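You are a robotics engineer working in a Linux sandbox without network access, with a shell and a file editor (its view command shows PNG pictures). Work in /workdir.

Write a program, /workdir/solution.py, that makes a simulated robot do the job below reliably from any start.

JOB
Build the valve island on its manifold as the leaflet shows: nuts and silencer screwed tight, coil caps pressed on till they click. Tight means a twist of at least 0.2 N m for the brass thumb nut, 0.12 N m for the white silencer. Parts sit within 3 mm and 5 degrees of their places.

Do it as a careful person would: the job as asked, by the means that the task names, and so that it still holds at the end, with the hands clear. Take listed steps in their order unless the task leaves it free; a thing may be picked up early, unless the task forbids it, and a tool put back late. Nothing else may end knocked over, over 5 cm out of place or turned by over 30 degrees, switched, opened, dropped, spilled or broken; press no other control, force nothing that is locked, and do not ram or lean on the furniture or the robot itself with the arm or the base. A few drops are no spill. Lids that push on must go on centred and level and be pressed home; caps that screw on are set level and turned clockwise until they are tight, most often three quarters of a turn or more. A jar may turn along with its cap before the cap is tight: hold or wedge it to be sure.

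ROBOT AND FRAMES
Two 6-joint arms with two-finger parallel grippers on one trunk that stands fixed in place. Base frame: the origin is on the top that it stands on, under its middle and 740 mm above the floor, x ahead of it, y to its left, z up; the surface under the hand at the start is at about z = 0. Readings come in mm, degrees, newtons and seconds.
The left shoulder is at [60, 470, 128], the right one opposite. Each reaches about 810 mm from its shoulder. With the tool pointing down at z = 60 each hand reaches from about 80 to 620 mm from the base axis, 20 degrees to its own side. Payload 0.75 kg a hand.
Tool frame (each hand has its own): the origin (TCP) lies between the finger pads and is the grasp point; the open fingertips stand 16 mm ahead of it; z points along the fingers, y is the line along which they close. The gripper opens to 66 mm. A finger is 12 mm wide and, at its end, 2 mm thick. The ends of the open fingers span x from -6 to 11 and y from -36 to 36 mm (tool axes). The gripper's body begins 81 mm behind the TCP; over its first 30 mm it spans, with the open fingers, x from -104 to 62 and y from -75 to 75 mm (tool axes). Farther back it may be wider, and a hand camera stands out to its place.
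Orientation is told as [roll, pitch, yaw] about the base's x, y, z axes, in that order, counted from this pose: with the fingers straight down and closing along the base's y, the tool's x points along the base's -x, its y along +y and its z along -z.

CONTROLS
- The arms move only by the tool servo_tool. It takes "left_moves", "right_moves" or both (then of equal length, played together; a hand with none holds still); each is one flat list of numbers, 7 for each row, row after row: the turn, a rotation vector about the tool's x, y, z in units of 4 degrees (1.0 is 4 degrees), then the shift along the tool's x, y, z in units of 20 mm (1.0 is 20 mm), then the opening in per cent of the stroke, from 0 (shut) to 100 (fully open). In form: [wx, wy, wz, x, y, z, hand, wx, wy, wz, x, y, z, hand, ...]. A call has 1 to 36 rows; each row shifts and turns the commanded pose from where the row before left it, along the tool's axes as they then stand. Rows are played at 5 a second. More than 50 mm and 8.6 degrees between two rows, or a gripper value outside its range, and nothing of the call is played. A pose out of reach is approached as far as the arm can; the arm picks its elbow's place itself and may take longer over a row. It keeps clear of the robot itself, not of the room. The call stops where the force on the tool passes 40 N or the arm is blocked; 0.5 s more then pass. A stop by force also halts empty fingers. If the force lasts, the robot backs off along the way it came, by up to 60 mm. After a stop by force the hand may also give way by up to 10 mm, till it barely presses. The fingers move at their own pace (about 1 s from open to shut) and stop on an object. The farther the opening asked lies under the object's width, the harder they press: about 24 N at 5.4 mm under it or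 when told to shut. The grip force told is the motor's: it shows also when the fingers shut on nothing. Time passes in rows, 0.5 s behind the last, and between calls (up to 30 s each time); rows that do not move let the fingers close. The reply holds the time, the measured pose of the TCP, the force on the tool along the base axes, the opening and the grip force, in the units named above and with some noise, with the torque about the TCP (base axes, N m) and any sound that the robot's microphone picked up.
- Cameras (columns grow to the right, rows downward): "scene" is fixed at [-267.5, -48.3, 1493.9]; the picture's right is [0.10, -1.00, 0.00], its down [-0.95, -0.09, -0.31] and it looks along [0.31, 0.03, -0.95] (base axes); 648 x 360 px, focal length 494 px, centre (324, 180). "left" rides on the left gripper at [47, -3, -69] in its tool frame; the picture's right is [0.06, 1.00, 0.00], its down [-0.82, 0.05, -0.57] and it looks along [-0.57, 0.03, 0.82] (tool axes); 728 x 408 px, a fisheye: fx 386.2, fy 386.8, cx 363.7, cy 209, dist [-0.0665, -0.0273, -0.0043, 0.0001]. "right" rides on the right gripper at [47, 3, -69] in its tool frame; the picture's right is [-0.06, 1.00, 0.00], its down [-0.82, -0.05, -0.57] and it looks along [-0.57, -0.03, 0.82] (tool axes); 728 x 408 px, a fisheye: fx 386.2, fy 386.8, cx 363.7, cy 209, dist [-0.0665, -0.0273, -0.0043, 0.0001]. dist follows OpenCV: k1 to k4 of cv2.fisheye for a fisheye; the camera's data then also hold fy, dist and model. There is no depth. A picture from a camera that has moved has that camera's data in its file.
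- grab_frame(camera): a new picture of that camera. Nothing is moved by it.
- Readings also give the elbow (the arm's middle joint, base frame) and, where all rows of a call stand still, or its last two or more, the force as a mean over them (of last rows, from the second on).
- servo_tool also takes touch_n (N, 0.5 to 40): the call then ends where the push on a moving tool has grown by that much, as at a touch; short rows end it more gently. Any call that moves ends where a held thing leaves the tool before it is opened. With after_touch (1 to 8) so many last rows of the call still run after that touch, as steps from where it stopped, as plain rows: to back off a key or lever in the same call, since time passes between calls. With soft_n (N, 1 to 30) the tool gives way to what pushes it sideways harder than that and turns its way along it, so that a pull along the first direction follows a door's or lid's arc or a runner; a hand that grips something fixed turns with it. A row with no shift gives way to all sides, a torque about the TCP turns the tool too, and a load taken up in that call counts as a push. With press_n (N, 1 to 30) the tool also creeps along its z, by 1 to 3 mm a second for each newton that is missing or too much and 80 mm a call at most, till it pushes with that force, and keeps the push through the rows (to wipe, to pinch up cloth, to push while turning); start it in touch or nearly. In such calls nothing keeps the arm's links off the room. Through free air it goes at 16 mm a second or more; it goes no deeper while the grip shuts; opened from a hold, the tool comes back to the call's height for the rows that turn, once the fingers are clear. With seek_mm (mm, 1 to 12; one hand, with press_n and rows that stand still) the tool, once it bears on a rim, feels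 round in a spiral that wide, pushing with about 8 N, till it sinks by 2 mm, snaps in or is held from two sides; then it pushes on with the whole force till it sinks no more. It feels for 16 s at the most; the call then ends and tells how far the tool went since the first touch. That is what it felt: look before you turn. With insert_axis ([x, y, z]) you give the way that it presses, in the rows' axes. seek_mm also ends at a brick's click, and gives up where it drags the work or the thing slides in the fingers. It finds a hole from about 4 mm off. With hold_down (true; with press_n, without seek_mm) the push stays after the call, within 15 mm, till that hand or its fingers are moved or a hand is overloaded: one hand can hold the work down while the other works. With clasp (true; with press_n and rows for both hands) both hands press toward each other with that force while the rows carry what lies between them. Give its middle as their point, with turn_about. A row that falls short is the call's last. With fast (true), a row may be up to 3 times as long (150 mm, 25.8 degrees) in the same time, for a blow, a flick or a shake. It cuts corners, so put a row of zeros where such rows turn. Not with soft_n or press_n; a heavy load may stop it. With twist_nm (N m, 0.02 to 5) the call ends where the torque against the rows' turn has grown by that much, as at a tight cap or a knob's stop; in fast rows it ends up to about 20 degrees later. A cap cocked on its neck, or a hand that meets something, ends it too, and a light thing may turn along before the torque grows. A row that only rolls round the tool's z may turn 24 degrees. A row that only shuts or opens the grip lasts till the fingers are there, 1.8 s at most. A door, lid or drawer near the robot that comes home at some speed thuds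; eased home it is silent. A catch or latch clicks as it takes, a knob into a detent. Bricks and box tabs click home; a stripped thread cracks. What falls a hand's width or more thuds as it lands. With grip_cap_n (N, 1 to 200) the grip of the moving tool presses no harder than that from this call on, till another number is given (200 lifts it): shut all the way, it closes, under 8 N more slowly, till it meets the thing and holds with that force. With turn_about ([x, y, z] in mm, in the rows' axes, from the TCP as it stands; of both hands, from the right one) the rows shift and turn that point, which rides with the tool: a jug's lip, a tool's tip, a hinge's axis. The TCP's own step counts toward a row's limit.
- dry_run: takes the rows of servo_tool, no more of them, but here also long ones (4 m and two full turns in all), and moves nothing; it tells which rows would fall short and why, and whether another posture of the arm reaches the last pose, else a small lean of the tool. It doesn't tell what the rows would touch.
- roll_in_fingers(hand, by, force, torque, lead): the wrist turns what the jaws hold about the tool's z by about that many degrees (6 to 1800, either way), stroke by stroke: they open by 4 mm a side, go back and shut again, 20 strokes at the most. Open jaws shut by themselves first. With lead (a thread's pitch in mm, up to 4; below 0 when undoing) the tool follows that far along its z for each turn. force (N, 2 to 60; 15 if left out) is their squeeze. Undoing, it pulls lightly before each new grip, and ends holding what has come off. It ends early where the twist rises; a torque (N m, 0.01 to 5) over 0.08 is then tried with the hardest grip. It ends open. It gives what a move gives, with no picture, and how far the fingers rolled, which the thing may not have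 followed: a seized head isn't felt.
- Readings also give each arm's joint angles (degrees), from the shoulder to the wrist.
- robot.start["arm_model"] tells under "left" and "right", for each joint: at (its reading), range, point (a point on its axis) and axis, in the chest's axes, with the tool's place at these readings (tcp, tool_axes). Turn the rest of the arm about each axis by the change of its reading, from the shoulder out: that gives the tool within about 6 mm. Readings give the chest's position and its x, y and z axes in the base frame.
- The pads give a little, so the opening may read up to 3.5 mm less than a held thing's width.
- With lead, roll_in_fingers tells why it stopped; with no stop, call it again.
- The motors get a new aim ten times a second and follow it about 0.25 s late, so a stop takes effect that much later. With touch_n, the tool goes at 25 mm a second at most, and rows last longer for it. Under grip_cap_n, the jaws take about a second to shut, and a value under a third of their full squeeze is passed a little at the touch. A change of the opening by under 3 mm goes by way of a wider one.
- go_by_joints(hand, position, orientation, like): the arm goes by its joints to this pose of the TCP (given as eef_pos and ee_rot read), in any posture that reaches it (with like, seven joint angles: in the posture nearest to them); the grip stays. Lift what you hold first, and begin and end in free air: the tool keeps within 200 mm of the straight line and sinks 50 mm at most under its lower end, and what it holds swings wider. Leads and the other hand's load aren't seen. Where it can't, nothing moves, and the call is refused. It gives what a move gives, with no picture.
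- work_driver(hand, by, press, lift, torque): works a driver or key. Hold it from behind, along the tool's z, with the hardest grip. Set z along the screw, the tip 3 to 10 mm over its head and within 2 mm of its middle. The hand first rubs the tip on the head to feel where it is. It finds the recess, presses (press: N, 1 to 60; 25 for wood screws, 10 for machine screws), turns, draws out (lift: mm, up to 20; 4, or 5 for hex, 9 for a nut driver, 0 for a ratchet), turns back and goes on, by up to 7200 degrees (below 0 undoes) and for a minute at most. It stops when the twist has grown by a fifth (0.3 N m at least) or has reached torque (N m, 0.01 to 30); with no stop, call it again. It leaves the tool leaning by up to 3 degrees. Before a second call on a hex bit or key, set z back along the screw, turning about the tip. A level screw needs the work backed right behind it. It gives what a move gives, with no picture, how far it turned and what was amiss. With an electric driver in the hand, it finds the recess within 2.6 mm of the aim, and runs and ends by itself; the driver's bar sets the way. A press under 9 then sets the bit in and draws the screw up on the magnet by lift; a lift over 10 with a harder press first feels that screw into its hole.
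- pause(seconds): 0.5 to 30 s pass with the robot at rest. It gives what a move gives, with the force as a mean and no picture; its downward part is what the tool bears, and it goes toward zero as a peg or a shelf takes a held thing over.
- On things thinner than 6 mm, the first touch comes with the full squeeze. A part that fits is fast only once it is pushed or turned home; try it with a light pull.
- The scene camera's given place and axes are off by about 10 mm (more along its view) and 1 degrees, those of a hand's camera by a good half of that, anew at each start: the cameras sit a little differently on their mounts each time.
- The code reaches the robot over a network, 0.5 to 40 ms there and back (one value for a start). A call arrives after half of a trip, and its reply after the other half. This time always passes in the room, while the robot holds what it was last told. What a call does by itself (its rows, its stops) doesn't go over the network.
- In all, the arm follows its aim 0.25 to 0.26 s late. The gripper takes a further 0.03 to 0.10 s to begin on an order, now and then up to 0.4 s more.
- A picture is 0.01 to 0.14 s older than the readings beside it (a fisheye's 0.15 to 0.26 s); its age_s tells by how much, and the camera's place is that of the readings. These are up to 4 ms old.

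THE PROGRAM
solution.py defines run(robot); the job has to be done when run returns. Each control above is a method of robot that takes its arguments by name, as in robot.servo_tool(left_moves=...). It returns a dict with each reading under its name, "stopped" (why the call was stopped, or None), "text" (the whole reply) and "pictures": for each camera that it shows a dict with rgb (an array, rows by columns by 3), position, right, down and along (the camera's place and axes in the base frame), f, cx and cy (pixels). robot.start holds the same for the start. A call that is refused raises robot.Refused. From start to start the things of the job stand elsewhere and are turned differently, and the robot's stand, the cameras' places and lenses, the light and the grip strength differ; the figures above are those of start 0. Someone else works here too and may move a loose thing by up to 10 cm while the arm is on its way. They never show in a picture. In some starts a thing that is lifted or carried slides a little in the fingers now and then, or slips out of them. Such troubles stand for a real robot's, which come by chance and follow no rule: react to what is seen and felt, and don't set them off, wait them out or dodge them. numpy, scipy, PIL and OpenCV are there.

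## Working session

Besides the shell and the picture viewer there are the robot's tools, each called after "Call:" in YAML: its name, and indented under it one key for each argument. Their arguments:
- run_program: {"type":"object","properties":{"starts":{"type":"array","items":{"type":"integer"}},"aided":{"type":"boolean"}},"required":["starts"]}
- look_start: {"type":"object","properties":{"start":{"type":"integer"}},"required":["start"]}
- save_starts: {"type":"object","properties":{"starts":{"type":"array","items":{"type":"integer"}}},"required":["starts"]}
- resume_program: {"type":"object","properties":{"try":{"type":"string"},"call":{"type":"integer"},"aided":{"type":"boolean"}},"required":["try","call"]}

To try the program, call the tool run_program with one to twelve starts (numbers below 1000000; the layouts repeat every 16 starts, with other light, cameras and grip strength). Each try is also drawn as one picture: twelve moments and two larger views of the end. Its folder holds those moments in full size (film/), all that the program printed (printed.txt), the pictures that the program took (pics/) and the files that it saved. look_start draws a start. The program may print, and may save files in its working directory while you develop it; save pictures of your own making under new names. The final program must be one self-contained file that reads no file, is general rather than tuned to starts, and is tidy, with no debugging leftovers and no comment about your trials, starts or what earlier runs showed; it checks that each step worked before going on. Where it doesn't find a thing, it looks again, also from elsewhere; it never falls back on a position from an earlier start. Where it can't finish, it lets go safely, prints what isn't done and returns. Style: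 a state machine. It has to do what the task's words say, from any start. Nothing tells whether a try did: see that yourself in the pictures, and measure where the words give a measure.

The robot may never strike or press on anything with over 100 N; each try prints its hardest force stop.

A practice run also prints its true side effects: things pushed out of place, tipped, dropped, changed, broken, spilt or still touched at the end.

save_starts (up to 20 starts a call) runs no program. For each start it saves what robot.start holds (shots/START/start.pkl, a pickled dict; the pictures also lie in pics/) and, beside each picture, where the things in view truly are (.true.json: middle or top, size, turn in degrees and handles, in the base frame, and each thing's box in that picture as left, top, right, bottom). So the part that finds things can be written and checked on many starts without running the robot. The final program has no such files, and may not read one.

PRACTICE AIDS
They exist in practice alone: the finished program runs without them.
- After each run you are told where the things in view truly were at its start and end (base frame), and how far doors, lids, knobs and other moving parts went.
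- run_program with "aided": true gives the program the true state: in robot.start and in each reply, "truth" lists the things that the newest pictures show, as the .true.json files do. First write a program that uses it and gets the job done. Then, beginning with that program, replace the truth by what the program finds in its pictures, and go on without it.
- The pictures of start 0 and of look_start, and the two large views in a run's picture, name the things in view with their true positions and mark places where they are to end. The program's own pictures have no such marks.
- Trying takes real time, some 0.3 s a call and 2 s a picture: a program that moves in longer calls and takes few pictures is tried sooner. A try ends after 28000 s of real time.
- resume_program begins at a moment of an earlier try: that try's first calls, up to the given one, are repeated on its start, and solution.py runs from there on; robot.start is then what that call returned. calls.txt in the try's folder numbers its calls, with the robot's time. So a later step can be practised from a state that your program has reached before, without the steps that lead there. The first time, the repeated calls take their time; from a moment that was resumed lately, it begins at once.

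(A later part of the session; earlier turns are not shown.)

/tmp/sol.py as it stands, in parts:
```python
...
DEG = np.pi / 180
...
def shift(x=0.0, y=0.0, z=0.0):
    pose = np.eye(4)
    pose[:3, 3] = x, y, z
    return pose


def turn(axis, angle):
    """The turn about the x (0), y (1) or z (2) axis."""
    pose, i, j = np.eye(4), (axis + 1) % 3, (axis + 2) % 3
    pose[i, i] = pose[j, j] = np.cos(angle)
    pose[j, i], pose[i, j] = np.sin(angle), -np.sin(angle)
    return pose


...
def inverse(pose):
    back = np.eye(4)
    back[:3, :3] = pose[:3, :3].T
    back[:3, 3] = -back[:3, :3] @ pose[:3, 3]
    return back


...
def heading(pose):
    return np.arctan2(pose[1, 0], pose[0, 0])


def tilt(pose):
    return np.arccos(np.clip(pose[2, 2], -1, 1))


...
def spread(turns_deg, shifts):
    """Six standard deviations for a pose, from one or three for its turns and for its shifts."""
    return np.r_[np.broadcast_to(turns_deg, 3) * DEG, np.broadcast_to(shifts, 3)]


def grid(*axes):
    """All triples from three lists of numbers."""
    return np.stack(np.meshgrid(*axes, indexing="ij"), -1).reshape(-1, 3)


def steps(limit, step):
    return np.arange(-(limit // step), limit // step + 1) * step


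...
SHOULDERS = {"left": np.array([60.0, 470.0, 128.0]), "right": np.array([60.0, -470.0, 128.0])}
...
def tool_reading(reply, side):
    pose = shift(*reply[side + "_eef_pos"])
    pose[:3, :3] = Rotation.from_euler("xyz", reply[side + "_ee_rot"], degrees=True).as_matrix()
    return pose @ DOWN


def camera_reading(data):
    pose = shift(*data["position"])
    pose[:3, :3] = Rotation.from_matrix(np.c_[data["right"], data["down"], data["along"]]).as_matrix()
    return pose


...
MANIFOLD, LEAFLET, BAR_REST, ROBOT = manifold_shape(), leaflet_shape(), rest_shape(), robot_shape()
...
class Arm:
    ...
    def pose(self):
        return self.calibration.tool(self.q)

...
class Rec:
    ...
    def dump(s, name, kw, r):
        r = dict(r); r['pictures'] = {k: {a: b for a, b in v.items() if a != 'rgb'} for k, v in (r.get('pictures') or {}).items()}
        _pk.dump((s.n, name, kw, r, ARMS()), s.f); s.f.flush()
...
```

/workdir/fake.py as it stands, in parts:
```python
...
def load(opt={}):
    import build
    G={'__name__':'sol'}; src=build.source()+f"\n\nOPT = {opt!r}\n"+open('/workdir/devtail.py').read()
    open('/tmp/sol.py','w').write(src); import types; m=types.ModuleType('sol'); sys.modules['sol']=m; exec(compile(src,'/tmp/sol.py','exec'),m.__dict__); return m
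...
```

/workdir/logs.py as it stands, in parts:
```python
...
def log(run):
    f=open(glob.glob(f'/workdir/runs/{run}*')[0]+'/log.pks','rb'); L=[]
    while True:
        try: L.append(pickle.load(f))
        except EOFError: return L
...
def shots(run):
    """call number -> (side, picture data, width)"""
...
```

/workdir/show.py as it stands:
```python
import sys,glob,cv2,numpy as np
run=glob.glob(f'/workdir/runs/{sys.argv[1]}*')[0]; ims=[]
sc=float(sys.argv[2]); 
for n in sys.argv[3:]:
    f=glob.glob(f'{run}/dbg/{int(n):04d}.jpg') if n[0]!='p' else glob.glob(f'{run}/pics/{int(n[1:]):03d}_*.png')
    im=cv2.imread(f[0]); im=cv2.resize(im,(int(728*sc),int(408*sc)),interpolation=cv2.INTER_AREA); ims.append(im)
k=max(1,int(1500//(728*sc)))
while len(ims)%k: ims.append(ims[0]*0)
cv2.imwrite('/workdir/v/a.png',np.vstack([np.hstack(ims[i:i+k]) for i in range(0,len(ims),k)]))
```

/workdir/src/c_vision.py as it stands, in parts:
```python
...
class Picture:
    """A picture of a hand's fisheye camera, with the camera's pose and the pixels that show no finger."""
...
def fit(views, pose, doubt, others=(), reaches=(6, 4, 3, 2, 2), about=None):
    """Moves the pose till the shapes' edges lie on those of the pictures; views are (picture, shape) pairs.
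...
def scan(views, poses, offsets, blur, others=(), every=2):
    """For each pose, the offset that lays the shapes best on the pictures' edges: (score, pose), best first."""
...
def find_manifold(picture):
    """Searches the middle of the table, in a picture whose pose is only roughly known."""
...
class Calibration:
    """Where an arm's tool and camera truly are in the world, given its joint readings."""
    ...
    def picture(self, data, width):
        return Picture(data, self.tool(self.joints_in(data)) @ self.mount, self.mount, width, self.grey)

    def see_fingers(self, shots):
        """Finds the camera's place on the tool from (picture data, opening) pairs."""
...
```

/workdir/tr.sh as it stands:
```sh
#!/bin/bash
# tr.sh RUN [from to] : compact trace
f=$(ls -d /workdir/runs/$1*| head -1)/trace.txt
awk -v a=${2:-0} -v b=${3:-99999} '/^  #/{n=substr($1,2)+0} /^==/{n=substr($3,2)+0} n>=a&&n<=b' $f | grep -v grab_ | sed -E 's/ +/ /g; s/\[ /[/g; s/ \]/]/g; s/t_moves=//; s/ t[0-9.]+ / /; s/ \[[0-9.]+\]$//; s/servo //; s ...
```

```bash
cd /workdir && W=200 ./tr.sh 022_start24 261 267; W=200 ./tr.sh 022_start24 321 324;  W=200 ./tr.sh 022_start24 361 368;  W=200 ./tr.sh 022_start24 386 391; W=200 ./tr.sh 022_start41 316 425 | grep -E "^==|^!!|found|p_cap_n|landed|#3[3-4]|#38[0-9]|#37[0-9]|#40[0-9]" | cut -c1-170 | head -70
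```

```text
 fit seal plate s0.83 n342 at [-184.83 62.09 1.71 89.76] tilt 0.2 d [-0.09 0.22 -0.41 -0.66 0.5 1.71]
 fit seal plate s0.82 n342 at [-184.82 62.03 1.8 89.77] tilt 0.2 d [-0.08 0.22 -0.4 0.47 -0.7 1.8]
== pick @261 seal plate[0. -72.] part [-184.83 62.09 1.71 89.76]
 #262 r 2 [-186.9 45.2 54.3] e[-1.4 -0.4 -6.7] w65.3 g0.0 F[-0.2, 0.7, 2.6] T-0.01
 #263 r 3 [-184.8 62.3 31.3] e[-0. -3.8 -8.4] w42.4 g0.0 F[-1.4, -6.2, 0.5] T0.01
 #264 r 8 [-185.2 67.6 26.9] e[-0.4 1.5 0.2] w42.4 g0.1 F[0.9, 1.2, 2.3] T-0.01
 #265 r 9 [-185.7 66.8 27.] e[-0.9 0.7 0.3] w42.4 g0.0 F[0.6, 0.2, 3.1] T-0.01
 landed [-184.81 66.09 26.71] [0.02 -0.06 0.11 -0.68 0.91 -0.27] sag [-0.1 0.98 0.69 -0.04 -0.13 -0.06]
 #266 r 4 [-185.2 67. 19.1] e[-0.4 0.9 2.4] w42.3 g0.0 F[-0.3, 0.9, 8.1] T-0.08
 #267 r 4 p_cap_n=200 [-187.3 68.8 26.4] e[-2. 1.7 7.3] w2.4 g32.8 F[-0.9, -2.8, 1.3] T0.01
!! pick Trouble('the fingers missed the seal plate')
== recover @267 seal plate[0. -72.] part [-184.83 62.09 1.71 89.76]
 fit seal plate s0.91 n341 at [-160.91 81.59 0.12 101.74] tilt 0.3 d [0. -0.06 0.12 0.78 0.15 0.3]
 fit seal plate s0.91 n341 at [-160.91 81.59 0.12 101.74] tilt 0.3 d [0. -0.06 0.12 0.78 0.15 0.3]
== pick @321 seal plate[0. -72.] part [-160.91 81.59 0.12 101.74]
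 #322 l 2 [-168. 116.4 55.4] e[-0.2 0.7 -5.6] w65.6 g0.2 F[-0.3, -0.2, 1.6] T0.04
 #323 l 3 [-164.2 99.2 34.3] e[-0.1 2.3 -4.7] w41.9 g0.1 F[0.3, 0.3, 1.8] T0.06
 #324 l 8 [-163. 95.2 32.2] e[1.1 -1.7 6.2] w41.9 g0.0 F[-1.6, 2.6, 12.0] T-0.06
 landed [-164.09 96.87 26.] [-0.11 -0.49 0.3 -1.87 0.75 -6.17] sag [-0.03 0.73 0.96 0.18 -0.52 -0.17]
!! pick Trouble('the fingers cannot get down beside the seal plate')
== recover @324 seal plate[0. -72.] part [-160.91 81.59 0.12 101.74]
 fit seal plate s0.97 n342 at [-169.91 24.46 -0.73 89.79] tilt 0.1 d [-0.02 0.07 0.04 -0.19 -0.2 -0.73]
 fit seal plate s0.97 n342 at [-169.91 24.46 -0.73 89.79] tilt 0.1 d [-0.02 0.07 0.04 -0.19 -0.2 -0.73]
== pick @361 seal plate[0. -72.] part [-169.91 24.46 -0.73 89.79]
 #362 r 2 [-169. 10. 62.] e[1.2 1.4 1.] w65.8 g0.1 F[-0.2, 0.9, 2.1] T0.00
 #363 r 3 [-170.8 24.6 35.6] e[-0.9 -3.8 -3.4] w41.6 g0.1 F[-0.4, -4.5, 1.3] T0.00
 #364 r 8 [-169.8 30.3 27.8] e[0.1 1.8 1.8] w41.6 g0.0 F[0.8, 0.6, 3.0] T0.01
 #365 r 9 [-170. 30.1 26.6] e[-0.1 1.6 0.6] w41.6 g0.1 F[-0.7, 0.7, 2.5] T-0.01
 #366 r 9 [-170.1 29.3 26.7] e[-0.2 0.8 0.7] w41.6 g0.0 F[1.2, 2.0, 3.0] T0.00
 landed [-169.89 28.46 26.] [-0.28 -0.13 0.01 -0.83 0.23 -0.72] sag [0.09 0.91 0.9 -0.16 -0.34 0.12]
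 #367 r 4 [-169.8 30.2 18.9] e[0.1 1.8 2.9] w41.6 g0.2 F[0.3, 1.5, 7.1] T-0.02
 #368 r 4 p_cap_n=200 [-170.7 30.7 19.4] e[-0.9 0.4 0.5] w0.0 g25.7 F[-0.7, -1.0, -1.3] T0.02
!! pick Trouble('the fingers missed the seal plate')
== recover @368 seal plate[0. -72.] part [-169.91 24.46 -0.73 89.79]
 fit seal plate s0.90 n342 at [-180.96 24.82 -0.66 90.11] tilt 0.1 d [0.01 -0.14 0.63 0.47 0.54 0.24]
 fit seal plate s0.90 n342 at [-180.96 24.82 -0.66 90.11] tilt 0.1 d [0.01 -0.14 0.63 0.47 0.54 0.24]
== pick @386 seal plate[0. -72.] part [-180.96 24.82 -0.66 90.11]
 #387 r 2 [-180. 42.1 61.9] e[0.3 1.7 0.9] w66.0 g0.0 F[0.6, 1.5, 1.8] T-0.02
 #388 r 3 [-179.9 21.3 37.6] e[1. 0.4 -1.4] w42.1 g0.2 F[0.6, 3.0, 1.9] T-0.01
 #389 r 8 [-181.3 21.9 28.] e[-0.3 1.1 2.] w42.1 g0.1 F[1.2, 2.3, 1.9] T-0.03
 landed [-180.95 20.82 26.] [-0.09 -0.01 0.35 1.09 -0.31 -1.98] sag [0.06 1.17 0.37 0.02 0.07 0.21]
 #390 r 4 [-181.5 21.2 19.3] e[-0.5 0.3 3.3] w42.1 g0.2 F[0.8, 1.7, 8.2] T-0.00
 #391 r 4 p_cap_n=200 [-182.4 21.5 19.1] e[-0.9 0.3 -0.2] w0.0 g20.9 F[1.5, 4.0, -1.0] T-0.05
!! pick Trouble('the fingers missed the seal plate')
== recover @391 seal plate[0. -72.] part [-180.96 24.82 -0.66 90.11]
== choose @316 clamp bar[-22. 0.] part 
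== approach @317 clamp bar[-22. 0.] part [-71.95 -77.72 0.88 97.16]
== pick @328 clamp bar[-22. 0.] part [-70.68 -78.5 -0.35 97.18]
 #330 r 3 [-60.4 -175.8 39.7] e[-1.8 -2.1 -2.] w32.1 g0.0 F[-2.9, -2.7, 1.3] T0.02
 #331 r 8 [-58.6 -172.3 29.4] e[0.1 1.5 0.8] w32.1 g0.1 F[1.1, 1.5, 1.9] T-0.02
 #332 r 9 [-58.2 -173.8 28.6] e[0.5 -0. -0.] w32.1 g0.0 F[0.7, 0.0, 1.8] T-0.03
 landed [-58.68 -173.75 28.65] [0.11 -0.39 0.06 0.1 -0.47 0.05] sag [0.01 1.47 -0.26 0.36 0.46 0.14]
 #333 r 5 [-58.3 -174.1 16.8] e[0.4 -0.4 0.7] w32.1 g0.0 F[0.5, 0.2, 2.2] T-0.02
 #334 r 4 p_cap_n=200 [-58.5 -174. 16.6] e[-0.2 0.1 -0.2] w15.4 g33.0 F[-1.1, -1.6, 0.4] T-0.02
== drag @334 clamp bar[-22. 0.] part [-70.68 -78.5 -0.35 97.18]
 #335 r 3 [-59. -175. 19.9] e[-0.4 -0.8 -2.5] w15.4 g33.2 F[0.6, 1.6, -5.7] T-0.03
 #336 r 8 [-83.3 -175.3 22.2] e[0.7 -0.3 -1.4] w15.4 g33.0 F[3.7, 6.0, -4.1] T-0.05
 #337 r 3 [-84.1 -175.5 17.7] e[-0.1 -0.4 0.1] w15.4 g33.0 F[-0.5, -0.6, 1.0] T0.01
 #338 r 1 [-84.2 -175.5 17.6] e[-0.1 0. -0.1] w15.4 g33.1 F[0.3, 1.2, -2.6] T-0.01
 #339 r 3 [-84.1 -175.5 17.8] e[-0. -0. 0.1] w24.3 g0.1 F[0.5, 1.6, -1.3] T-0.01
 #340 r 5 [-84.3 -175.3 38.7] e[-0.1 0.2 1.4] w24.3 g0.0 F[0.0, 0.5, -3.8] T0.01
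== search @340 clamp bar[-22. 0.] part [-86.01 -79.2 0.92 91.12]
 #341 r 5 [-84.2 -174.8 96.2] e[-0. 0.6 0.1] w24.3 g0.2 F[-0.4, 0.6, -3.5] T-0.04
 #342 r 15 [-114.1 -73.7 123.8] e[0.1 0.9 -0.7] w66.0 g0.1 F[-2.2, -7.6, -0.8] T-0.01
 #344 r 2 [-114. -73.6 123.9] e[0.2 1. -0.6] w66.0 g0.0 F[-2.9, -6.7, -2.1] T0.03
 #345 r 28 [-56.1 -84.1 124.9] e[1.9 -0.3 0.5] w66.0 g0.0 F[-3.6, -5.6, -1.4] T-0.01
 #347 r 2 [-56. -84. 125.] e[2. -0.2 0.6] w66.0 g0.0 F[-3.0, -5.4, -1.1] T-0.00
 #348 r 32 [-154.7 -40.5 113.2] e[2.4 0.3 1.1] w66.0 g0.2 F[-2.3, -5.4, -1.0] T0.02
== choose @358 clamp bar[-22. 0.] part [-86.27 -78.97 -1.03 91.02]
== approach @359 clamp bar[-22. 0.] part [-86.27 -78.97 -1.03 91.02]
== pick @364 clamp bar[-22. 0.] part [-86.27 -78.97 -1.03 91.02]
 landed [-86.25 -80.13 29.82] [-0.13 0.07 0.1 -0.74 -0.45 0.37] sag [-0.1 1.06 0.65 0.01 0.18 -0.02]
!! pick Trouble('the fingers cannot get down beside the clamp bar')
== recover @368 clamp bar[-22. 0.] part [-86.27 -78.97 -1.03 91.02]
 #370 l 8 [-84.9 -80.7 55.2] e[1.4 -0.5 -2.1] w29.3 g0.1 F[0.2, 0.4, -2.9] T0.04
== search @370 clamp bar[-22. 0.] part [-86.27 -78.97 -1.03 91.02]
 #371 l 4 [-85.7 -80.1 94.3] e[0.6 0.1 -3.] w29.3 g0.0 F[0.4, -1.1, -3.7] T0.01
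 #372 l 17 [-105.3 365.6 272.3] e[-3.9 0. 4.2] w66.3 g0.0 F[1.5, -0.5, -2.6] T-0.01
 #373 r 2 [-106.5 -454.6 274.1] e[-5.4 -0.1 4.5] w66.0 g0.0 F[1.0, -0.5, -0.3] T0.01
 #374 r 15 [-112.6 -75.3 118.7] e[1.7 -1. -3.8] w66.0 g0.1 F[-3.2, -6.4, -1.7] T0.02
 #376 r 2 [-112.5 -75. 118.7] e[1.8 -0.7 -3.8] w66.0 g0.0 F[-2.6, -6.6, -1.0] T0.03
 #377 r 28 [-56.1 -83.8 120.9] e[2.1 -0.2 -1.6] w66.0 g0.0 F[-3.5, -6.4, -2.3] T-0.04
 #379 r 2 [-55.9 -84. 121.] e[2.3 -0.4 -1.5] w66.0 g0.1 F[-3.7, -6.7, -1.2] T0.01
 #380 r 32 [-156.2 -40.2 110.4] e[1.1 0.4 0.3] w66.0 g0.0 F[-1.2, -6.1, -1.3] T0.01
 #382 r 2 [-156.2 -40.1 110.5] e[1.1 0.5 0.4] w66.0 g0.2 F[-1.6, -5.7, -0.8] T0.05
 #383 r 27 [-23.2 -130.3 109.] e[-0.2 -1.2 -1.1] w66.0 g0.0 F[-4.4, -6.3, -0.4] T-0.04
 #385 r 2 [-23.1 -130.2 109.1] e[-0.1 -1.1 -1.] w66.0 g0.0 F[-3.1, -4.9, -1.5] T0.01
 #386 r 9 [-89.6 -116.8 202.7] e[-0.7 1.6 0.2] w66.0 g0.0 F[-3.9, -9.8, -3.8] T0.04
 #388 r 2 [-89.6 -116.8 202.7] e[-0.7 1.6 0.2] w66.0 g0.2 F[-3.4, -8.0, -3.2] T0.03
 #389 r 13 [-117.8 -87.1 174.1] e[1.4 1.1 1.1] w66.0 g0.1 F[-5.7, -10.2, -3.2] T-0.02
== choose @390 clamp bar[-22. 0.] part [-78.59 -62.14 -0.95 91.12]
== approach @391 clamp bar[-22. 0.] part [-78.59 -62.14 -0.95 91.12]
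== pick @394 clamp bar[-22. 0.] part [-78.59 -62.14 -0.95 91.12]
 landed [-76.41 -173.12 28.5] [0.13 -0.39 -0.19 -2.22 0.49 -1.2] sag [-0.14 1.22 -0.05 0.72 0.37 0.19]
 #400 r 5 [-77.6 -171.9 18.3] e[-1.2 1.3 2.3] w32.0 g0.1 F[1.5, 0.9, 1.8] T-0.04
 #401 r 4 p_cap_n=200 [-78.7 -170.9 18.3] e[-1.1 1. 0.] w0.0 g25.3 F[1.1, 0.2, -1.7] T0.01
!! pick Trouble('the fingers missed the clamp bar')
== recover @401 clamp bar[-22. 0.] part [-78.59 -62.14 -0.95 91.12]
 #402 r 3 [-78.6 -170.8 18.5] e[-1. 1.1 0.2] w8.0 g0.1 F[0.8, 0.2, -2.5] T-0.05
 #403 r 8 [-78.4 -170. 60.4] e[-0.8 1.9 2.] w8.0 g0.1 F[0.1, 0.7, -3.8] T-0.01
== search @403 clamp bar[-22. 0.] part [-81.1 -62.2 0. 91.32]
 #404 r 4 [-78. -169.4 98.5] e[-0.4 2.5 2.4] w8.0 g0.1 F[-0.3, 0.5, -3.8] T-0.04
 #405 r 15 [-104.8 -56.7 124.6] e[4.4 0.9 1.1] w66.1 g0.1 F[-3.5, -7.6, -1.9] T0.02
 #407 r 2 [-104.8 -56.6 124.6] e[4.4 1. 1.1] w66.1 g0.0 F[-3.3, -7.0, -2.2] T0.03
 #408 r 28 [-52.4 -66.1 124.6] e[0.8 0.6 1.1] w66.1 g0.1 F[-4.0, -6.6, -1.9] T0.02
== choose @421 clamp bar[-22. 0.] part [-78.99 -46.86 -0.67 91.14]
== approach @422 clamp bar[-22. 0.] part [-78.99 -46.86 -0.67 91.14]
== pick @425 clamp bar[-22. 0.] part [-78.99 -46.86 -0.67 91.14]
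```

```bash
cd /workdir && W=200 ./tr.sh 022_start41 358 370 | grep -v "^ fit"; W=200 ./tr.sh 022_start41 390 402 | grep -v "^ fit"; W=200 ./tr.sh 022_start43 216 275 | grep -E "^==|found|fit"; ls runs/022_start41/dbg | tr '\n' ' ' | cut -c300-700; python3 show.py 022_start41 1 364 394 425 461
```

```text
== choose @358 clamp bar[-22. 0.] part [-86.27 -78.97 -1.03 91.02]
 #359 dry_r l 12 ['left hand would fall short: row 6, 7, 8, 9, 10, 11, 12 (row 6: the arm would meet the other arm; short by 7.0 mm and 1.0 degrees; no clear posture reaches the last pose from here; i
== approach @359 clamp bar[-22. 0.] part [-86.27 -78.97 -1.03 91.02]
 #360 r 2 [-117.2 -86.6 175.3] e[1.8 1.8 0.3] w66.0 g0.0 F[-2.5, -5.4, -1.0] T0.02
 #361 r 15 [-106.5 -454.2 271.6] e[-5.4 0.3 2.] w66.0 g0.0 F[1.1, 0.6, -2.6] T0.02
 #362 l 2 [-105.5 367.6 276.9] e[-4.2 2. 8.9] w65.8 g0.1 F[-0.2, 0.9, -0.5] T0.03
 #363 l 18 [-88.3 -63.9 65.9] e[-1.7 -0.6 -4.] w65.8 g0.1 F[1.2, -1.1, 2.1] T-0.01
== pick @364 clamp bar[-22. 0.] part [-86.27 -78.97 -1.03 91.02]
 #365 l 2 [-88.5 -63.8 65.2] e[-1.9 -0.5 -4.7] w65.8 g0.0 F[0.8, 0.1, 2.1] T0.01
 #366 l 3 [-87.7 -76.6 36.8] e[-1.5 3.5 -6.] w21.4 g0.1 F[-2.5, 5.3, 0.2] T-0.03
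 #367 l 8 [-86.7 -80.9 29.6] e[-0.5 -0.8 -0.2] w21.4 g0.1 F[0.3, -0.5, 2.1] T-0.01
 landed [-86.25 -80.13 29.82] [-0.13 0.07 0.1 -0.74 -0.45 0.37] sag [-0.1 1.06 0.65 0.01 0.18 -0.02]
 #368 l 5 [-85.2 -82.8 25.5] e[1. -2.6 8.2] w21.3 g0.0 F[-1.1, 1.6, 12.8] T0.01
!! pick Trouble('the fingers cannot get down beside the clamp bar')
== recover @368 clamp bar[-22. 0.] part [-86.27 -78.97 -1.03 91.02]
 #369 l 3 [-86.6 -83.9 25.5] e[-0.4 -3.7 8.2] w29.2 g0.1 F[1.5, -2.3, 13.9] T0.04
 #370 l 8 [-84.9 -80.7 55.2] e[1.4 -0.5 -2.1] w29.3 g0.1 F[0.2, 0.4, -2.9] T0.04
== search @370 clamp bar[-22. 0.] part [-86.27 -78.97 -1.03 91.02]
== choose @390 clamp bar[-22. 0.] part [-78.59 -62.14 -0.95 91.12]
 #391 dry_r r 12 ['every row is in reach']
== approach @391 clamp bar[-22. 0.] part [-78.59 -62.14 -0.95 91.12]
 #392 r 2 [-117.5 -86.8 174.] e[1.7 1.4 1.] w66.0 g0.1 F[-3.2, -4.6, -1.1] T-0.02
 #393 r 14 [-77.7 -194.6 64.2] e[-1.7 -1.5 3.2] w66.0 g0.1 F[0.3, 0.8, 2.4] T-0.02
== pick @394 clamp bar[-22. 0.] part [-78.59 -62.14 -0.95 91.12]
 #395 r 2 [-77.9 -194.9 63.7] e[-1.9 -1.8 2.7] w66.0 g0.0 F[-0.1, -0.1, 2.0] T-0.05
 #396 r 3 [-79.8 -176.8 40.4] e[-3.4 -3.6 -1.1] w32.0 g0.2 F[-2.4, -4.2, 1.3] T0.02
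 #397 r 8 [-76.4 -170.6 29.6] e[-0. 2.5 1.1] w32.0 g0.0 F[1.5, -0.3, 2.2] T-0.02
 #398 r 9 [-76.5 -171.4 29.] e[-0.1 1.7 0.5] w32.0 g0.0 F[-0.3, 1.2, 1.3] T-0.03
 #399 r 9 [-76.9 -170.9 29.7] e[-0.5 2.2 1.2] w32.0 g0.0 F[1.1, 1.5, 2.4] T0.02
 landed [-76.41 -173.12 28.5] [0.13 -0.39 -0.19 -2.22 0.49 -1.2] sag [-0.14 1.22 -0.05 0.72 0.37 0.19]
 #400 r 5 [-77.6 -171.9 18.3] e[-1.2 1.3 2.3] w32.0 g0.1 F[1.5, 0.9, 1.8] T-0.04
 #401 r 4 p_cap_n=200 [-78.7 -170.9 18.3] e[-1.1 1. 0.] w0.0 g25.3 F[1.1, 0.2, -1.7] T0.01
!! pick Trouble('the fingers missed the clamp bar')
== recover @401 clamp bar[-22. 0.] part [-78.59 -62.14 -0.95 91.12]
 #402 r 3 [-78.6 -170.8 18.5] e[-1. 1.1 0.2] w8.0 g0.1 F[0.8, 0.2, -2.5] T-0.05
== search @217 seal plate[0. -72.] part [-175.89 62.55 0. 90.46]
 fit seal plate s0.00 n1558 at [-169.83 63.34 -1.04 84.88] tilt 0.0 d [0. 0. -0.99 0.79 -0. -1.04]
 fit seal plate s0.00 n1529 at [-175.65 62.1 -0.29 90.5] tilt 0.0 d [-0. -0. 0.04 -0.45 -0.23 -0.29]
 found seal plate 0.3s
== survey @231 seal plate[0. -72.] part 
 found seal plate [-222. 101. 2. 92.] 2.3s
== choose @269 seal plate[0. -72.] part 
== approach @270 seal plate[0. -72.] part [-222.37 101.36 2.48 91.57]
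 fit seal plate s0.99 n342 at [-223.75 100.99 -1.26 91.38] tilt 0.0 d [-0. 0.24 -0.19 2.03 0.13 -3.75]
 fit seal plate s0.47 n342 at [-223.48 100.7 1.14 91.31] tilt 0.3 d [-0.01 -0.07 -0.26 -0.63 1.13 -1.34]
== pick @273 seal plate[0. -72.] part [-223.75 100.99 -1.26 91.38]
74.jpg 0283.jpg 0286.jpg 0292.jpg 0296.jpg 0304.jpg 0310.jpg 0316.jpg 0328.jpg 0358.jpg 0364.jpg 0390.jpg 0394.jpg 0421.jpg 0425.jpg 0455.jpg 0461.jpg 0470.jpg 0480.jpg 0483.jpg 0489.jpg 0498.jpg 0508.jpg 0518.jpg 0582.jpg 0588.jpg 0598.jpg 0673.jpg 0677.jpg 0685.jpg 0722.jpg 0728.jpg 0740.jpg 0778.jpg 0786.jpg 0798.jpg 0804.jpg 0812.jpg 0822.jpg 0832.jpg 0844.jpg 0850.jpg 0860.jpg 0870.jpg 0880.jp
```

View /workdir/v/a.png

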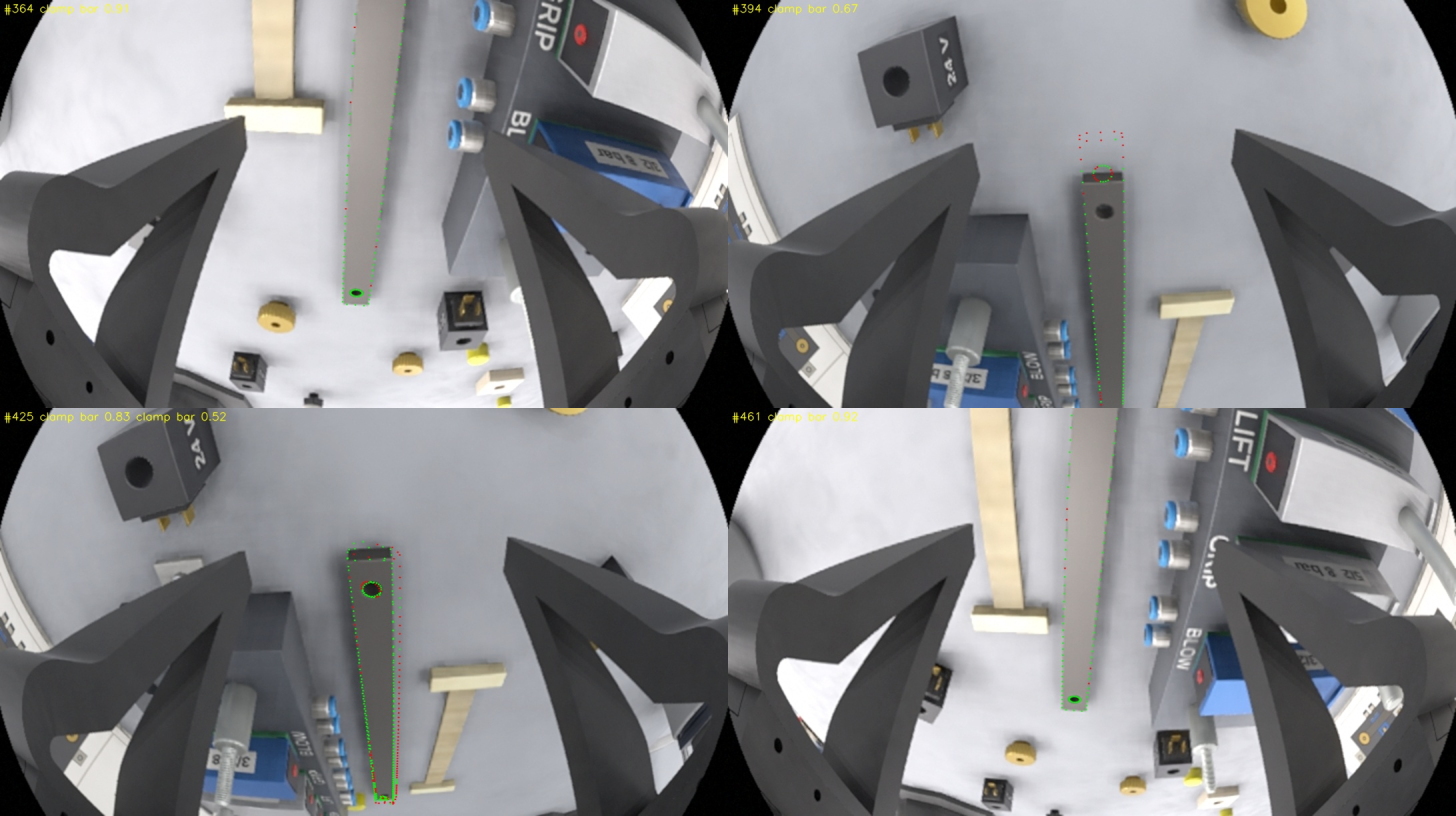

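```bash
cd /workdir && cat logs.py dev.py | head -90; cat t11.py | head -50; ls runs | tr '\n' ' '
```

```text
import pickle,glob,sys,numpy as np
sys.path.insert(0,'/workdir/src')
from a_geometry import *
np.set_printoptions(precision=2,suppress=True,linewidth=220)
def log(run):
    f=open(glob.glob(f'/workdir/runs/{run}*')[0]+'/log.pks','rb'); L=[]
    while True:
        try: L.append(pickle.load(f))
        except EOFError: return L
import cv2,json
def shots(run):
    """call number -> (side, picture data, width)"""
    d=glob.glob(f'/workdir/runs/{run}*')[0]; F=sorted(f for f in glob.glob(d+'/pics/*.png')); out={}; w={}
    J={f:json.load(open(f[:-3]+'json')) for f in F}; used=set()
    for n,name,kw,r,A in log(run):
        for h in SHOULDERS: w[h]=r.get(h+'_width',w.get(h))
        if name=='grab_frame':
            h=kw['camera']; p=dict(r['pictures'][h])
            c=[f for f in F if f not in used and f.endswith(h+'.png') and '/000_' not in f and np.abs(np.array(J[f].get('position',J[f].get('pos',[0,0,0])))-p['position']).max()<.11]
            if c: used.add(c[0]); p['rgb']=cv2.imread(c[0])[...,::-1].copy(); out[n]=h,p,w[h]
    return out
import sys; sys.path.insert(0,'/workdir/src')
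import pickle, time, numpy as np, cv2
np.set_printoptions(precision=2,suppress=True,linewidth=200)
def save(n,im): cv2.imwrite(f'/workdir/v/{n}.png',cv2.cvtColor(im,cv2.COLOR_RGB2BGR))
def tile(ims,n):
    ims=list(ims)
    while len(ims)%n: ims.append(np.zeros_like(ims[0]))
    return np.vstack([np.hstack(ims[i:i+n]) for i in range(0,len(ims),n)])
def pics(run,note=None,h=None):
    return [e for e in pickle.load(open(f'/workdir/runs/{run}/log.pkl','rb')) if e['tag']=='pic' and (note is None or e['note']==note) and (h is None or e['h']==h)]
def draw(p,things=(),s=1,others=(),mask=False,gamma=.75,text=None):
    im=(255*(p.rgb/255.)**gamma).astype(np.uint8)
    if mask: im[p.clear==0]=im[p.clear==0]*.6+np.array([90,0,90])
    im=cv2.resize(im,None,fx=s,fy=s,interpolation=cv2.INTER_CUBIC)
    for sh,T in things:
        _,uv,n,t=p.edges(sh,T,others)
        if not len(uv): continue
        d,w=p.nearest_edges(uv,n,t,2)
        for u,g in zip(uv,(abs(d)<1)&(w>0)): cv2.circle(im,tuple(np.round(((u+.5)*s-.5)*16).astype(int).tolist()),10,(0,255,0) if g else (255,0,0),-1,cv2.LINE_AA,4)
    if text: cv2.putText(im,text,(5,18),0,.55,(255,255,0),1,cv2.LINE_AA)
    return im
def dv(T):
    from a_geometry import to_vector
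    v=to_vector(T); v[:3]*=180/np.pi; return v
def refine(build,g,groups,free=None,reaches=(3,2,2,2),doubt=None,prior=1.):
    """groups: list of dict(views=[picture], pose=, others=, doubt=); shared parameters g"""
    from c_vision import apply,inverse,from_vector,to_vector,spread
    g=dict(g); free=list(free or g); m=len(free); g0=dict(g)
    for G in groups: G.setdefault('about',G['pose'])
    for R in reaches:
        S0=build(g); SS=[[build({**g,k:g[k]+e}) for e in(1e-3,-1e-3)] for k in free]; D=[]
        for G in groups:
            rows=[]; T=G['pose']
            for p in G['views']:
                P,uv,n,t=p.edges(S0,T,G.get('others',()))
                if len(P)<5: continue
                d,w=p.nearest_edges(uv,n,t,R); pu=np.stack([((p.project(P+.01*a)-uv)*n).sum(1)/.01 for a in T[:3,:3].T],1); K=[]
                for S in SS:
                    k=np.zeros(len(P))
                    for s,e in zip(S,(1e-3,-1e-3)):
                        u2=p.edges(s,T,G.get('others',()))[1]
                        if u2.shape==uv.shape and np.abs(u2-uv).max()<.1: k=((u2-uv)*n).sum(1)/e; break
                    K.append(k)
                rows.append(np.c_[np.cross(apply(inverse(T),P),pu),pu,np.array(K).T,d,w])
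            if rows: D.append([G,np.concatenate(rows),np.zeros(6)])
        y=np.zeros(m)
        for s in np.maximum(R/np.arange(2,6),.5):
            A=np.eye(m)/prior**2*.1; b=np.zeros(m); Z=[]
            for G,r,x in D:
                J,K,d,w=r[:,:6],r[:,6:-2],r[:,-2],r[:,-1]; W=np.diag(1/G.get('doubt',spread(5,30))**2); x0=to_vector(inverse(G['about'])@G['pose'])
                ww=w/(1+((d-J@x-K@y)/s)**2)**2/(2*s)**2; Hi=np.linalg.inv(J.T@(J*ww[:,None])+W); B=J.T@(K*ww[:,None]); a=J.T@(ww*d)-W@x0
                A+=K.T@(K*ww[:,None])-B.T@Hi@B; b+=K.T@(ww*d)-B.T@Hi@a; Z.append((Hi,B,a))
            y=np.linalg.solve(A,b)
            for dd,(Hi,B,a) in zip(D,Z): dd[2]=Hi@(a-B@y)
        for k,dy in zip(free,y): g[k]+=dy
        for G,r,x in D: G['pose']=G['pose']@from_vector(x); G['support']=((np.abs(r[:,-2]-r[:,:6]@x-r[:,6:-2]@y)<1)*np.minimum(2*r[:,-1],1)).mean()
    print({k:(round(float(g[k]),2),round(float(s),2)) for k,s in zip(free,np.sqrt(np.diag(np.linalg.inv(A))))},np.mean([G['support'] for G,_,_ in D]).round(3))
    return g
from logs import *
from dev import *
from c_vision import *
import fake,re
m=fake.load(); m.REC[:]=[None]
def job_of(run,call): return m._U(open(glob.glob(f'/workdir/runs/{run}*')[0]+f'/st/{call:04d}.pkl','rb')).load()[0]
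def views(run,call,what):
    """pictures of a run with the best fitted pose of that kind, from the trace"""
    job=job_of(run,call); S=shots(run); out={}; n=0
    for l in open(glob.glob(f'/workdir/runs/{run}*')[0]+'/trace.txt'):
        if l.startswith('  #'): n=int(l.split()[0][1:])
        x=re.match(r'\s+fit '+what+r' s([\d.]+) n\d+ at \[([^]]*)\] tilt ([\d.]+)',l)
        if x and n in S and n>=call:
            v=list(map(float,x[2].split())); s=float(x[1])-.05*float(x[3])
            if n not in out or out[n][0]<s:
                h,d,w=S[n]; cal=next(a for a in job.arms if a.side==h).calibration
                out[n]=s,cal.picture(d,w),shift(*v[:3])@turn(2,v[3]*DEG)
    return out
def crop(p,sh,T,c=(0,0,8),s=4,r=150):
    im=draw(p,[(sh,T)] if sh else [],s); u=(p.project(apply(T,c))*s).astype(int); y=np.clip(u[1]-r,0,408*s-2*r); x=np.clip(u[0]-r,0,728*s-2*r); return im[y:y+2*r,x:x+2*r]
if __name__=='__main__':
    V=views('014_start1',69,'brass nut'); print({k:round(v[0],2) for k,v in V.items()})
    save('a',tile([crop(p,None,T,s=3,r=180) for s,p,T in V.values()][:8],4))
002_start6 003_start0 004_start0 004_start1 004_start2 005_start0 005_start13 005_start7 006_start0 006_start1 006_start10 006_start11 006_start2 006_start3 006_start4 006_start5 006_start6 006_start7 006_start8 006_start9 007_start0 007_start1 008_start3 009_start1 010_start1 011_start1 012_start1 013_start1 014_start1 014_start2 014_start5 014_start6 015_start1 016_start2 017_start1 017_start2 017_start5 017_start6 018_start1 018_start2 019_start6 020_start16 020_start18 020_start19 020_start21 020_start22 020_start23 021_start1 021_start20 021_start25 021_start38 021_start4 021_start9 022_start24 022_start26 022_start36 022_start41 022_start43 022_start54 
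```

```bash
cd /workdir && cat > t30.py <<'E'
# first views of all runs -> v/first.pkl
from logs import *
from c_vision import *
import re
out=[]
for d in sorted(glob.glob('/workdir/runs/0[12][0-9]_*')):
    run=d.split('/')[-1]
    if run[:3] not in ('014','017','020','021','022'): continue
    try: L=log(run)
    except Exception as e: print(run,e); continue
    if L[0][0]!=0: continue
    S=shots(run); start=L[0][3]
    for side in SHOULDERS:
        P=[(n,*S[n][1:]) for n in sorted(S) if S[n][0]==side]
        mount=inverse(tool_reading(start,side))@camera_reading(start['pictures'][side]); c=Calibration(side,mount)
        if len(P)<3 or P[0][2]>30 or not c.see_fingers([p[1:] for p in P[:2]]): continue
        for n,data,w in P[2:6]:
            p=c.picture(data,w); T=p.pose@inverse(c.mount); T[1,3]*=-1 if side=='left' else 1
            k=[i for i,v in enumerate([(300,-120,240),(240,-110,290),(300,-220,280),(220,-140,330)]) if np.linalg.norm(T[:3,3]-v)<14]
            if k: out.append((run,side,k[0],data,p.pose,c.mount,w))
print(len(out),[(o[0][1:],o[1][0],o[2]) for o in out if o[2]]); pickle.dump(out,open('v/first.pkl','wb'))
E
timeout 550 python3 t30.py; sed -n 1,60p off.py
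```

```text
021_start1 [Errno 2] No such file or directory: '/workdir/runs/021_start1/log.pks'
from dev import *
from e_plan import *
C=pickle.load(open('/workdir/v/cal.pkl','rb'))
def survey(s):
    L=pickle.load(open(f'/workdir/runs/006_start{s}/log.pkl','rb')); M=L[0]['M']; P=[]
    for h in SHOULDERS:
        Q=[C[s,h].picture(e['pic'],66) for e in pics(f'006_start{s}','survey',h)]
        G=grid(np.arange(-400,130,20),np.arange(-560,561,20),[0.]); grey=np.median(np.concatenate([c[k]*150 for c,k in (p.colours(G) for p in Q)]),0)
        for p in Q: p.grey=grey
        P+=Q
    return P,M,L[0]['truth']
def top(p,c,z,w,h,s):
    v,u=np.mgrid[:h,:w]; X=np.stack([c[0]-(v-h/2)/s,c[1]-(u-w/2)/s,np.full(u.shape,z)],-1); uv=p.project(X).astype(np.float32)
    im=cv2.remap(p.rgb,uv[...,0],uv[...,1],cv2.INTER_CUBIC); return (255*(im/255.)**.8).astype(np.uint8)Traceback (most recent call last):
  File "/workdir/t30.py", line 12, in <module>
    S=shots(run); start=L[0][3]
  File "/workdir/logs.py", line 20, in shots
    if c: used.add(c[0]); p['rgb']=cv2.imread(c[0])[...,::-1].copy(); out[n]=h,p,w[h]
                                                                                 ~^^^
KeyError: 'scene'
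```

```bash
cd /workdir && sed -i "s/if name=='grab_frame':/if name=='grab_frame' and kw['camera']!='scene':/" logs.py && timeout 570 python3 t30.py
```

```text
021_start1 [Errno 2] No such file or directory: '/workdir/runs/021_start1/log.pks'
60 [('14_start1', 'l', 1), ('17_start1', 'l', 1), ('20_start16', 'l', 1), ('20_start16', 'l', 2), ('20_start16', 'l', 3), ('21_start20', 'l', 1), ('22_start24', 'l', 1), ('22_start26', 'l', 1), ('22_start26', 'l', 2), ('22_start26', 'l', 3), ('22_start43', 'l', 1)]
```

```bash
cd /workdir && cat > t31.py <<'E'
from logs import *
from c_vision import *
import time
D=pickle.load(open('v/first.pkl','rb'))
def new(picture,blur=2.5,top=4,cell=70,ys=20,ystep=4,every=6):
    views = [(picture, MANIFOLD)]
    poses=[shift(320+x,y,0) @ turn(2, yaw * DEG) for x,y,yaw in grid(steps(105,cell*1.0) if 0 else np.arange(-105,106,70),np.arange(-105,106,70),steps(ys,ystep))]
    starts = scan(views, poses, grid(steps(35, 5), steps(35, 5), [0]), blur=blur, every=every)
    F=[fit(views, pose, spread(5, 30), reaches=(14, 12, 10, 8, 6, 4, 3, 2, 2)) for _, pose in starts[:top]]
    return F
k=int(sys.argv[1])
for run,side,v,data,pose,mount,w in D[k::2]:
    p=Picture(data,pose,mount,w); t=time.time(); a=find_manifold(p); t1=time.time(); F=new(p,top=8); b=max(F,key=lambda f:f.support)
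    print(run,side[0],v,f'{a.support:.2f} {t1-t:.1f}s | {b.support:.2f} n{b.points} rank {next((i for i,f in enumerate(F) if f.support>.7),None)} {time.time()-t1:.1f}s',b.pose[:3,3].round(),round(heading(b.pose)/DEG),round(tilt(b.pose)/DEG),flush=True)
E
(timeout 500 python3 t31.py 0 > /tmp/a.txt & timeout 500 python3 t31.py 1 > /tmp/b.txt; wait; sort /tmp/a.txt /tmp/b.txt)
```

```text
014_start1 l 0 0.47 1.8s | 0.84 n295 rank 0 2.0s [371. -51.  -3.] -2 2
014_start1 l 1 0.89 2.4s | 0.89 n639 rank 0 2.4s [374. -51.  -1.] -1 2
014_start1 r 0 0.88 1.8s | 0.88 n519 rank 0 1.9s [372. -46.   5.] -1 2
014_start2 l 0 0.88 1.5s | 0.89 n293 rank 0 2.0s [356. -24.   8.] -3 3
014_start2 r 0 0.95 1.6s | 0.95 n367 rank 0 2.0s [371.   2.   5.] -2 2
014_start5 l 0 0.92 2.0s | 0.92 n381 rank 0 2.1s [370.  34.   3.] -2 1
014_start5 r 0 0.88 1.9s | 0.88 n334 rank 0 1.7s [378.  41.  -0.] -1 1
014_start6 l 0 0.89 1.8s | 0.89 n393 rank 0 2.1s [376.  46.  -0.] -1 2
014_start6 r 0 0.87 2.1s | 0.88 n339 rank 0 2.2s [388.  31.  -6.] -2 4
017_start1 l 0 0.52 1.8s | 0.85 n298 rank 0 2.0s [371. -51.  -5.] -2 2
017_start1 l 1 0.88 2.6s | 0.89 n640 rank 0 3.2s [374. -51.  -1.] -1 2
017_start1 r 0 0.88 1.8s | 0.88 n519 rank 0 2.7s [371. -46.   4.] -1 2
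017_start2 l 0 0.88 2.6s | 0.88 n292 rank 0 2.2s [354. -24.   9.] -3 3
017_start2 r 0 0.95 2.1s | 0.96 n363 rank 0 2.3s [370.   2.   4.] -2 2
017_start5 l 0 0.92 2.1s | 0.92 n385 rank 0 2.1s [369.  35.   2.] -2 1
017_start5 r 0 0.86 2.6s | 0.87 n337 rank 0 2.1s [378.  41.  -1.] -1 1
017_start6 l 0 0.86 1.6s | 0.87 n393 rank 0 1.9s [376.  46.  -1.] -1 2
017_start6 r 0 0.87 2.0s | 0.87 n340 rank 0 2.1s [387.  32.  -6.] -2 4
020_start16 l 0 0.51 1.6s | 0.80 n442 rank 0 1.7s [275. -57.  -2.] 2 0
020_start16 l 1 0.39 2.3s | 0.76 n353 rank 5 2.1s [275. -54.  -2.] 2 0
020_start16 l 2 0.61 2.7s | 0.62 n491 rank None 2.4s [296. -58.  -1.] 2 1
020_start16 l 3 0.84 1.6s | 0.84 n275 rank 0 2.0s [274. -52.  -1.] 2 1
020_start16 r 0 0.82 1.7s | 0.82 n531 rank 0 2.2s [288. -68.  -7.] -1 5
020_start18 l 0 0.89 1.9s | 0.89 n297 rank 0 2.1s [354. -25.   8.] -3 3
020_start18 r 0 0.97 1.8s | 0.97 n348 rank 0 1.9s [371.   1.   4.] -3 2
020_start19 l 0 0.91 2.0s | 0.91 n410 rank 0 1.8s [373.  44.  -2.] 0 1
020_start19 r 0 0.88 1.8s | 0.88 n334 rank 0 2.0s [372.  55.   5.] -2 2
020_start21 l 0 0.94 1.9s | 0.93 n389 rank 0 2.1s [369.  35.   2.] -2 1
020_start21 r 0 0.92 2.2s | 0.91 n331 rank 0 2.0s [377.  41.  -1.] -1 1
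020_start22 l 0 0.79 1.8s | 0.80 n396 rank 0 1.9s [376.  45.  -1.] -1 2
020_start22 r 0 0.80 1.9s | 0.80 n359 rank 0 2.0s [388.  31.  -6.] -2 4
020_start23 l 0 0.71 1.8s | 0.72 n298 rank 0 2.0s [346.   3.  -8.] 6 4
020_start23 r 0 0.85 2.1s | 0.85 n567 rank 6 2.2s [305.  -5.   4.] 2 3
021_start20 l 0 0.43 1.9s | 0.88 n305 rank 0 1.9s [377.  -3.   1.] 2 1
021_start20 l 1 0.92 2.1s | 0.92 n574 rank 0 2.3s [378.  -1.   3.] 2 1
021_start20 r 0 0.90 2.2s | 0.90 n400 rank 0 2.3s [364. -10.  -5.] 3 1
021_start25 l 0 0.91 1.8s | 0.91 n393 rank 0 2.0s [366.  39.  -1.] -4 0
021_start25 r 0 0.93 2.1s | 0.94 n296 rank 0 2.1s [368.  45.  -1.] 0 0
021_start38 l 0 0.90 1.9s | 0.90 n410 rank 0 2.0s [377.  47.   0.] -1 2
021_start38 r 0 0.91 2.1s | 0.91 n366 rank 0 2.0s [387.  33.  -5.] -2 3
021_start4 l 0 0.82 1.6s | 0.82 n376 rank 0 1.9s [377.  -3.   1.] 2 1
021_start4 r 0 0.90 1.9s | 0.90 n408 rank 0 2.3s [364. -10.  -3.] 3 1
021_start9 l 0 0.94 1.9s | 0.94 n396 rank 0 2.2s [366.  38.  -0.] -3 0
021_start9 r 0 0.92 2.1s | 0.92 n313 rank 0 2.1s [369.  45.  -1.] 0 0
022_start24 l 0 0.46 2.3s | 0.87 n241 rank 0 2.1s [382. -61.   0.] 1 3
022_start24 l 1 0.90 2.3s | 0.90 n552 rank 0 2.3s [384. -63.   5.] 1 3
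022_start24 r 0 0.92 2.3s | 0.92 n458 rank 0 2.7s [374. -70.  -2.] 1 3
022_start26 l 0 0.29 1.8s | 0.81 n447 rank 6 2.2s [269. -79.   6.] -1 4
022_start26 l 1 0.37 2.8s | 0.54 n375 rank None 2.4s [279. -78.  18.] -1 2
022_start26 l 2 0.29 2.8s | 0.60 n471 rank None 2.4s [252. -77.  11.] -2 3
022_start26 l 3 0.28 2.3s | 0.71 n254 rank 5 2.2s [266. -89.  11.] -1 4
022_start36 l 0 0.79 1.8s | 0.79 n363 rank 0 2.0s [378.  -2.  -1.] 2 1
022_start36 r 0 0.89 2.3s | 0.89 n435 rank 0 2.3s [363. -10.  -3.] 3 1
022_start41 l 0 0.93 1.5s | 0.93 n388 rank 0 2.0s [368.  40.  -1.] -3 1
022_start41 r 0 0.91 1.9s | 0.91 n314 rank 0 2.1s [368.  45.  -0.] 0 0
022_start43 l 0 0.46 2.1s | 0.86 n274 rank 2 2.1s [373. -52.  -3.] -1 1
022_start43 l 1 0.86 2.4s | 0.86 n567 rank 0 2.4s [375. -52.  -1.] 0 2
022_start43 r 0 0.90 2.0s | 0.90 n520 rank 0 2.3s [373. -63.  -1.] -1 1
022_start54 l 0 0.88 1.9s | 0.88 n396 rank 0 1.9s [376.  45.  -1.] -1 2
022_start54 r 0 0.89 1.9s | 0.89 n335 rank 0 2.1s [388.  31.  -7.] -2 4
```

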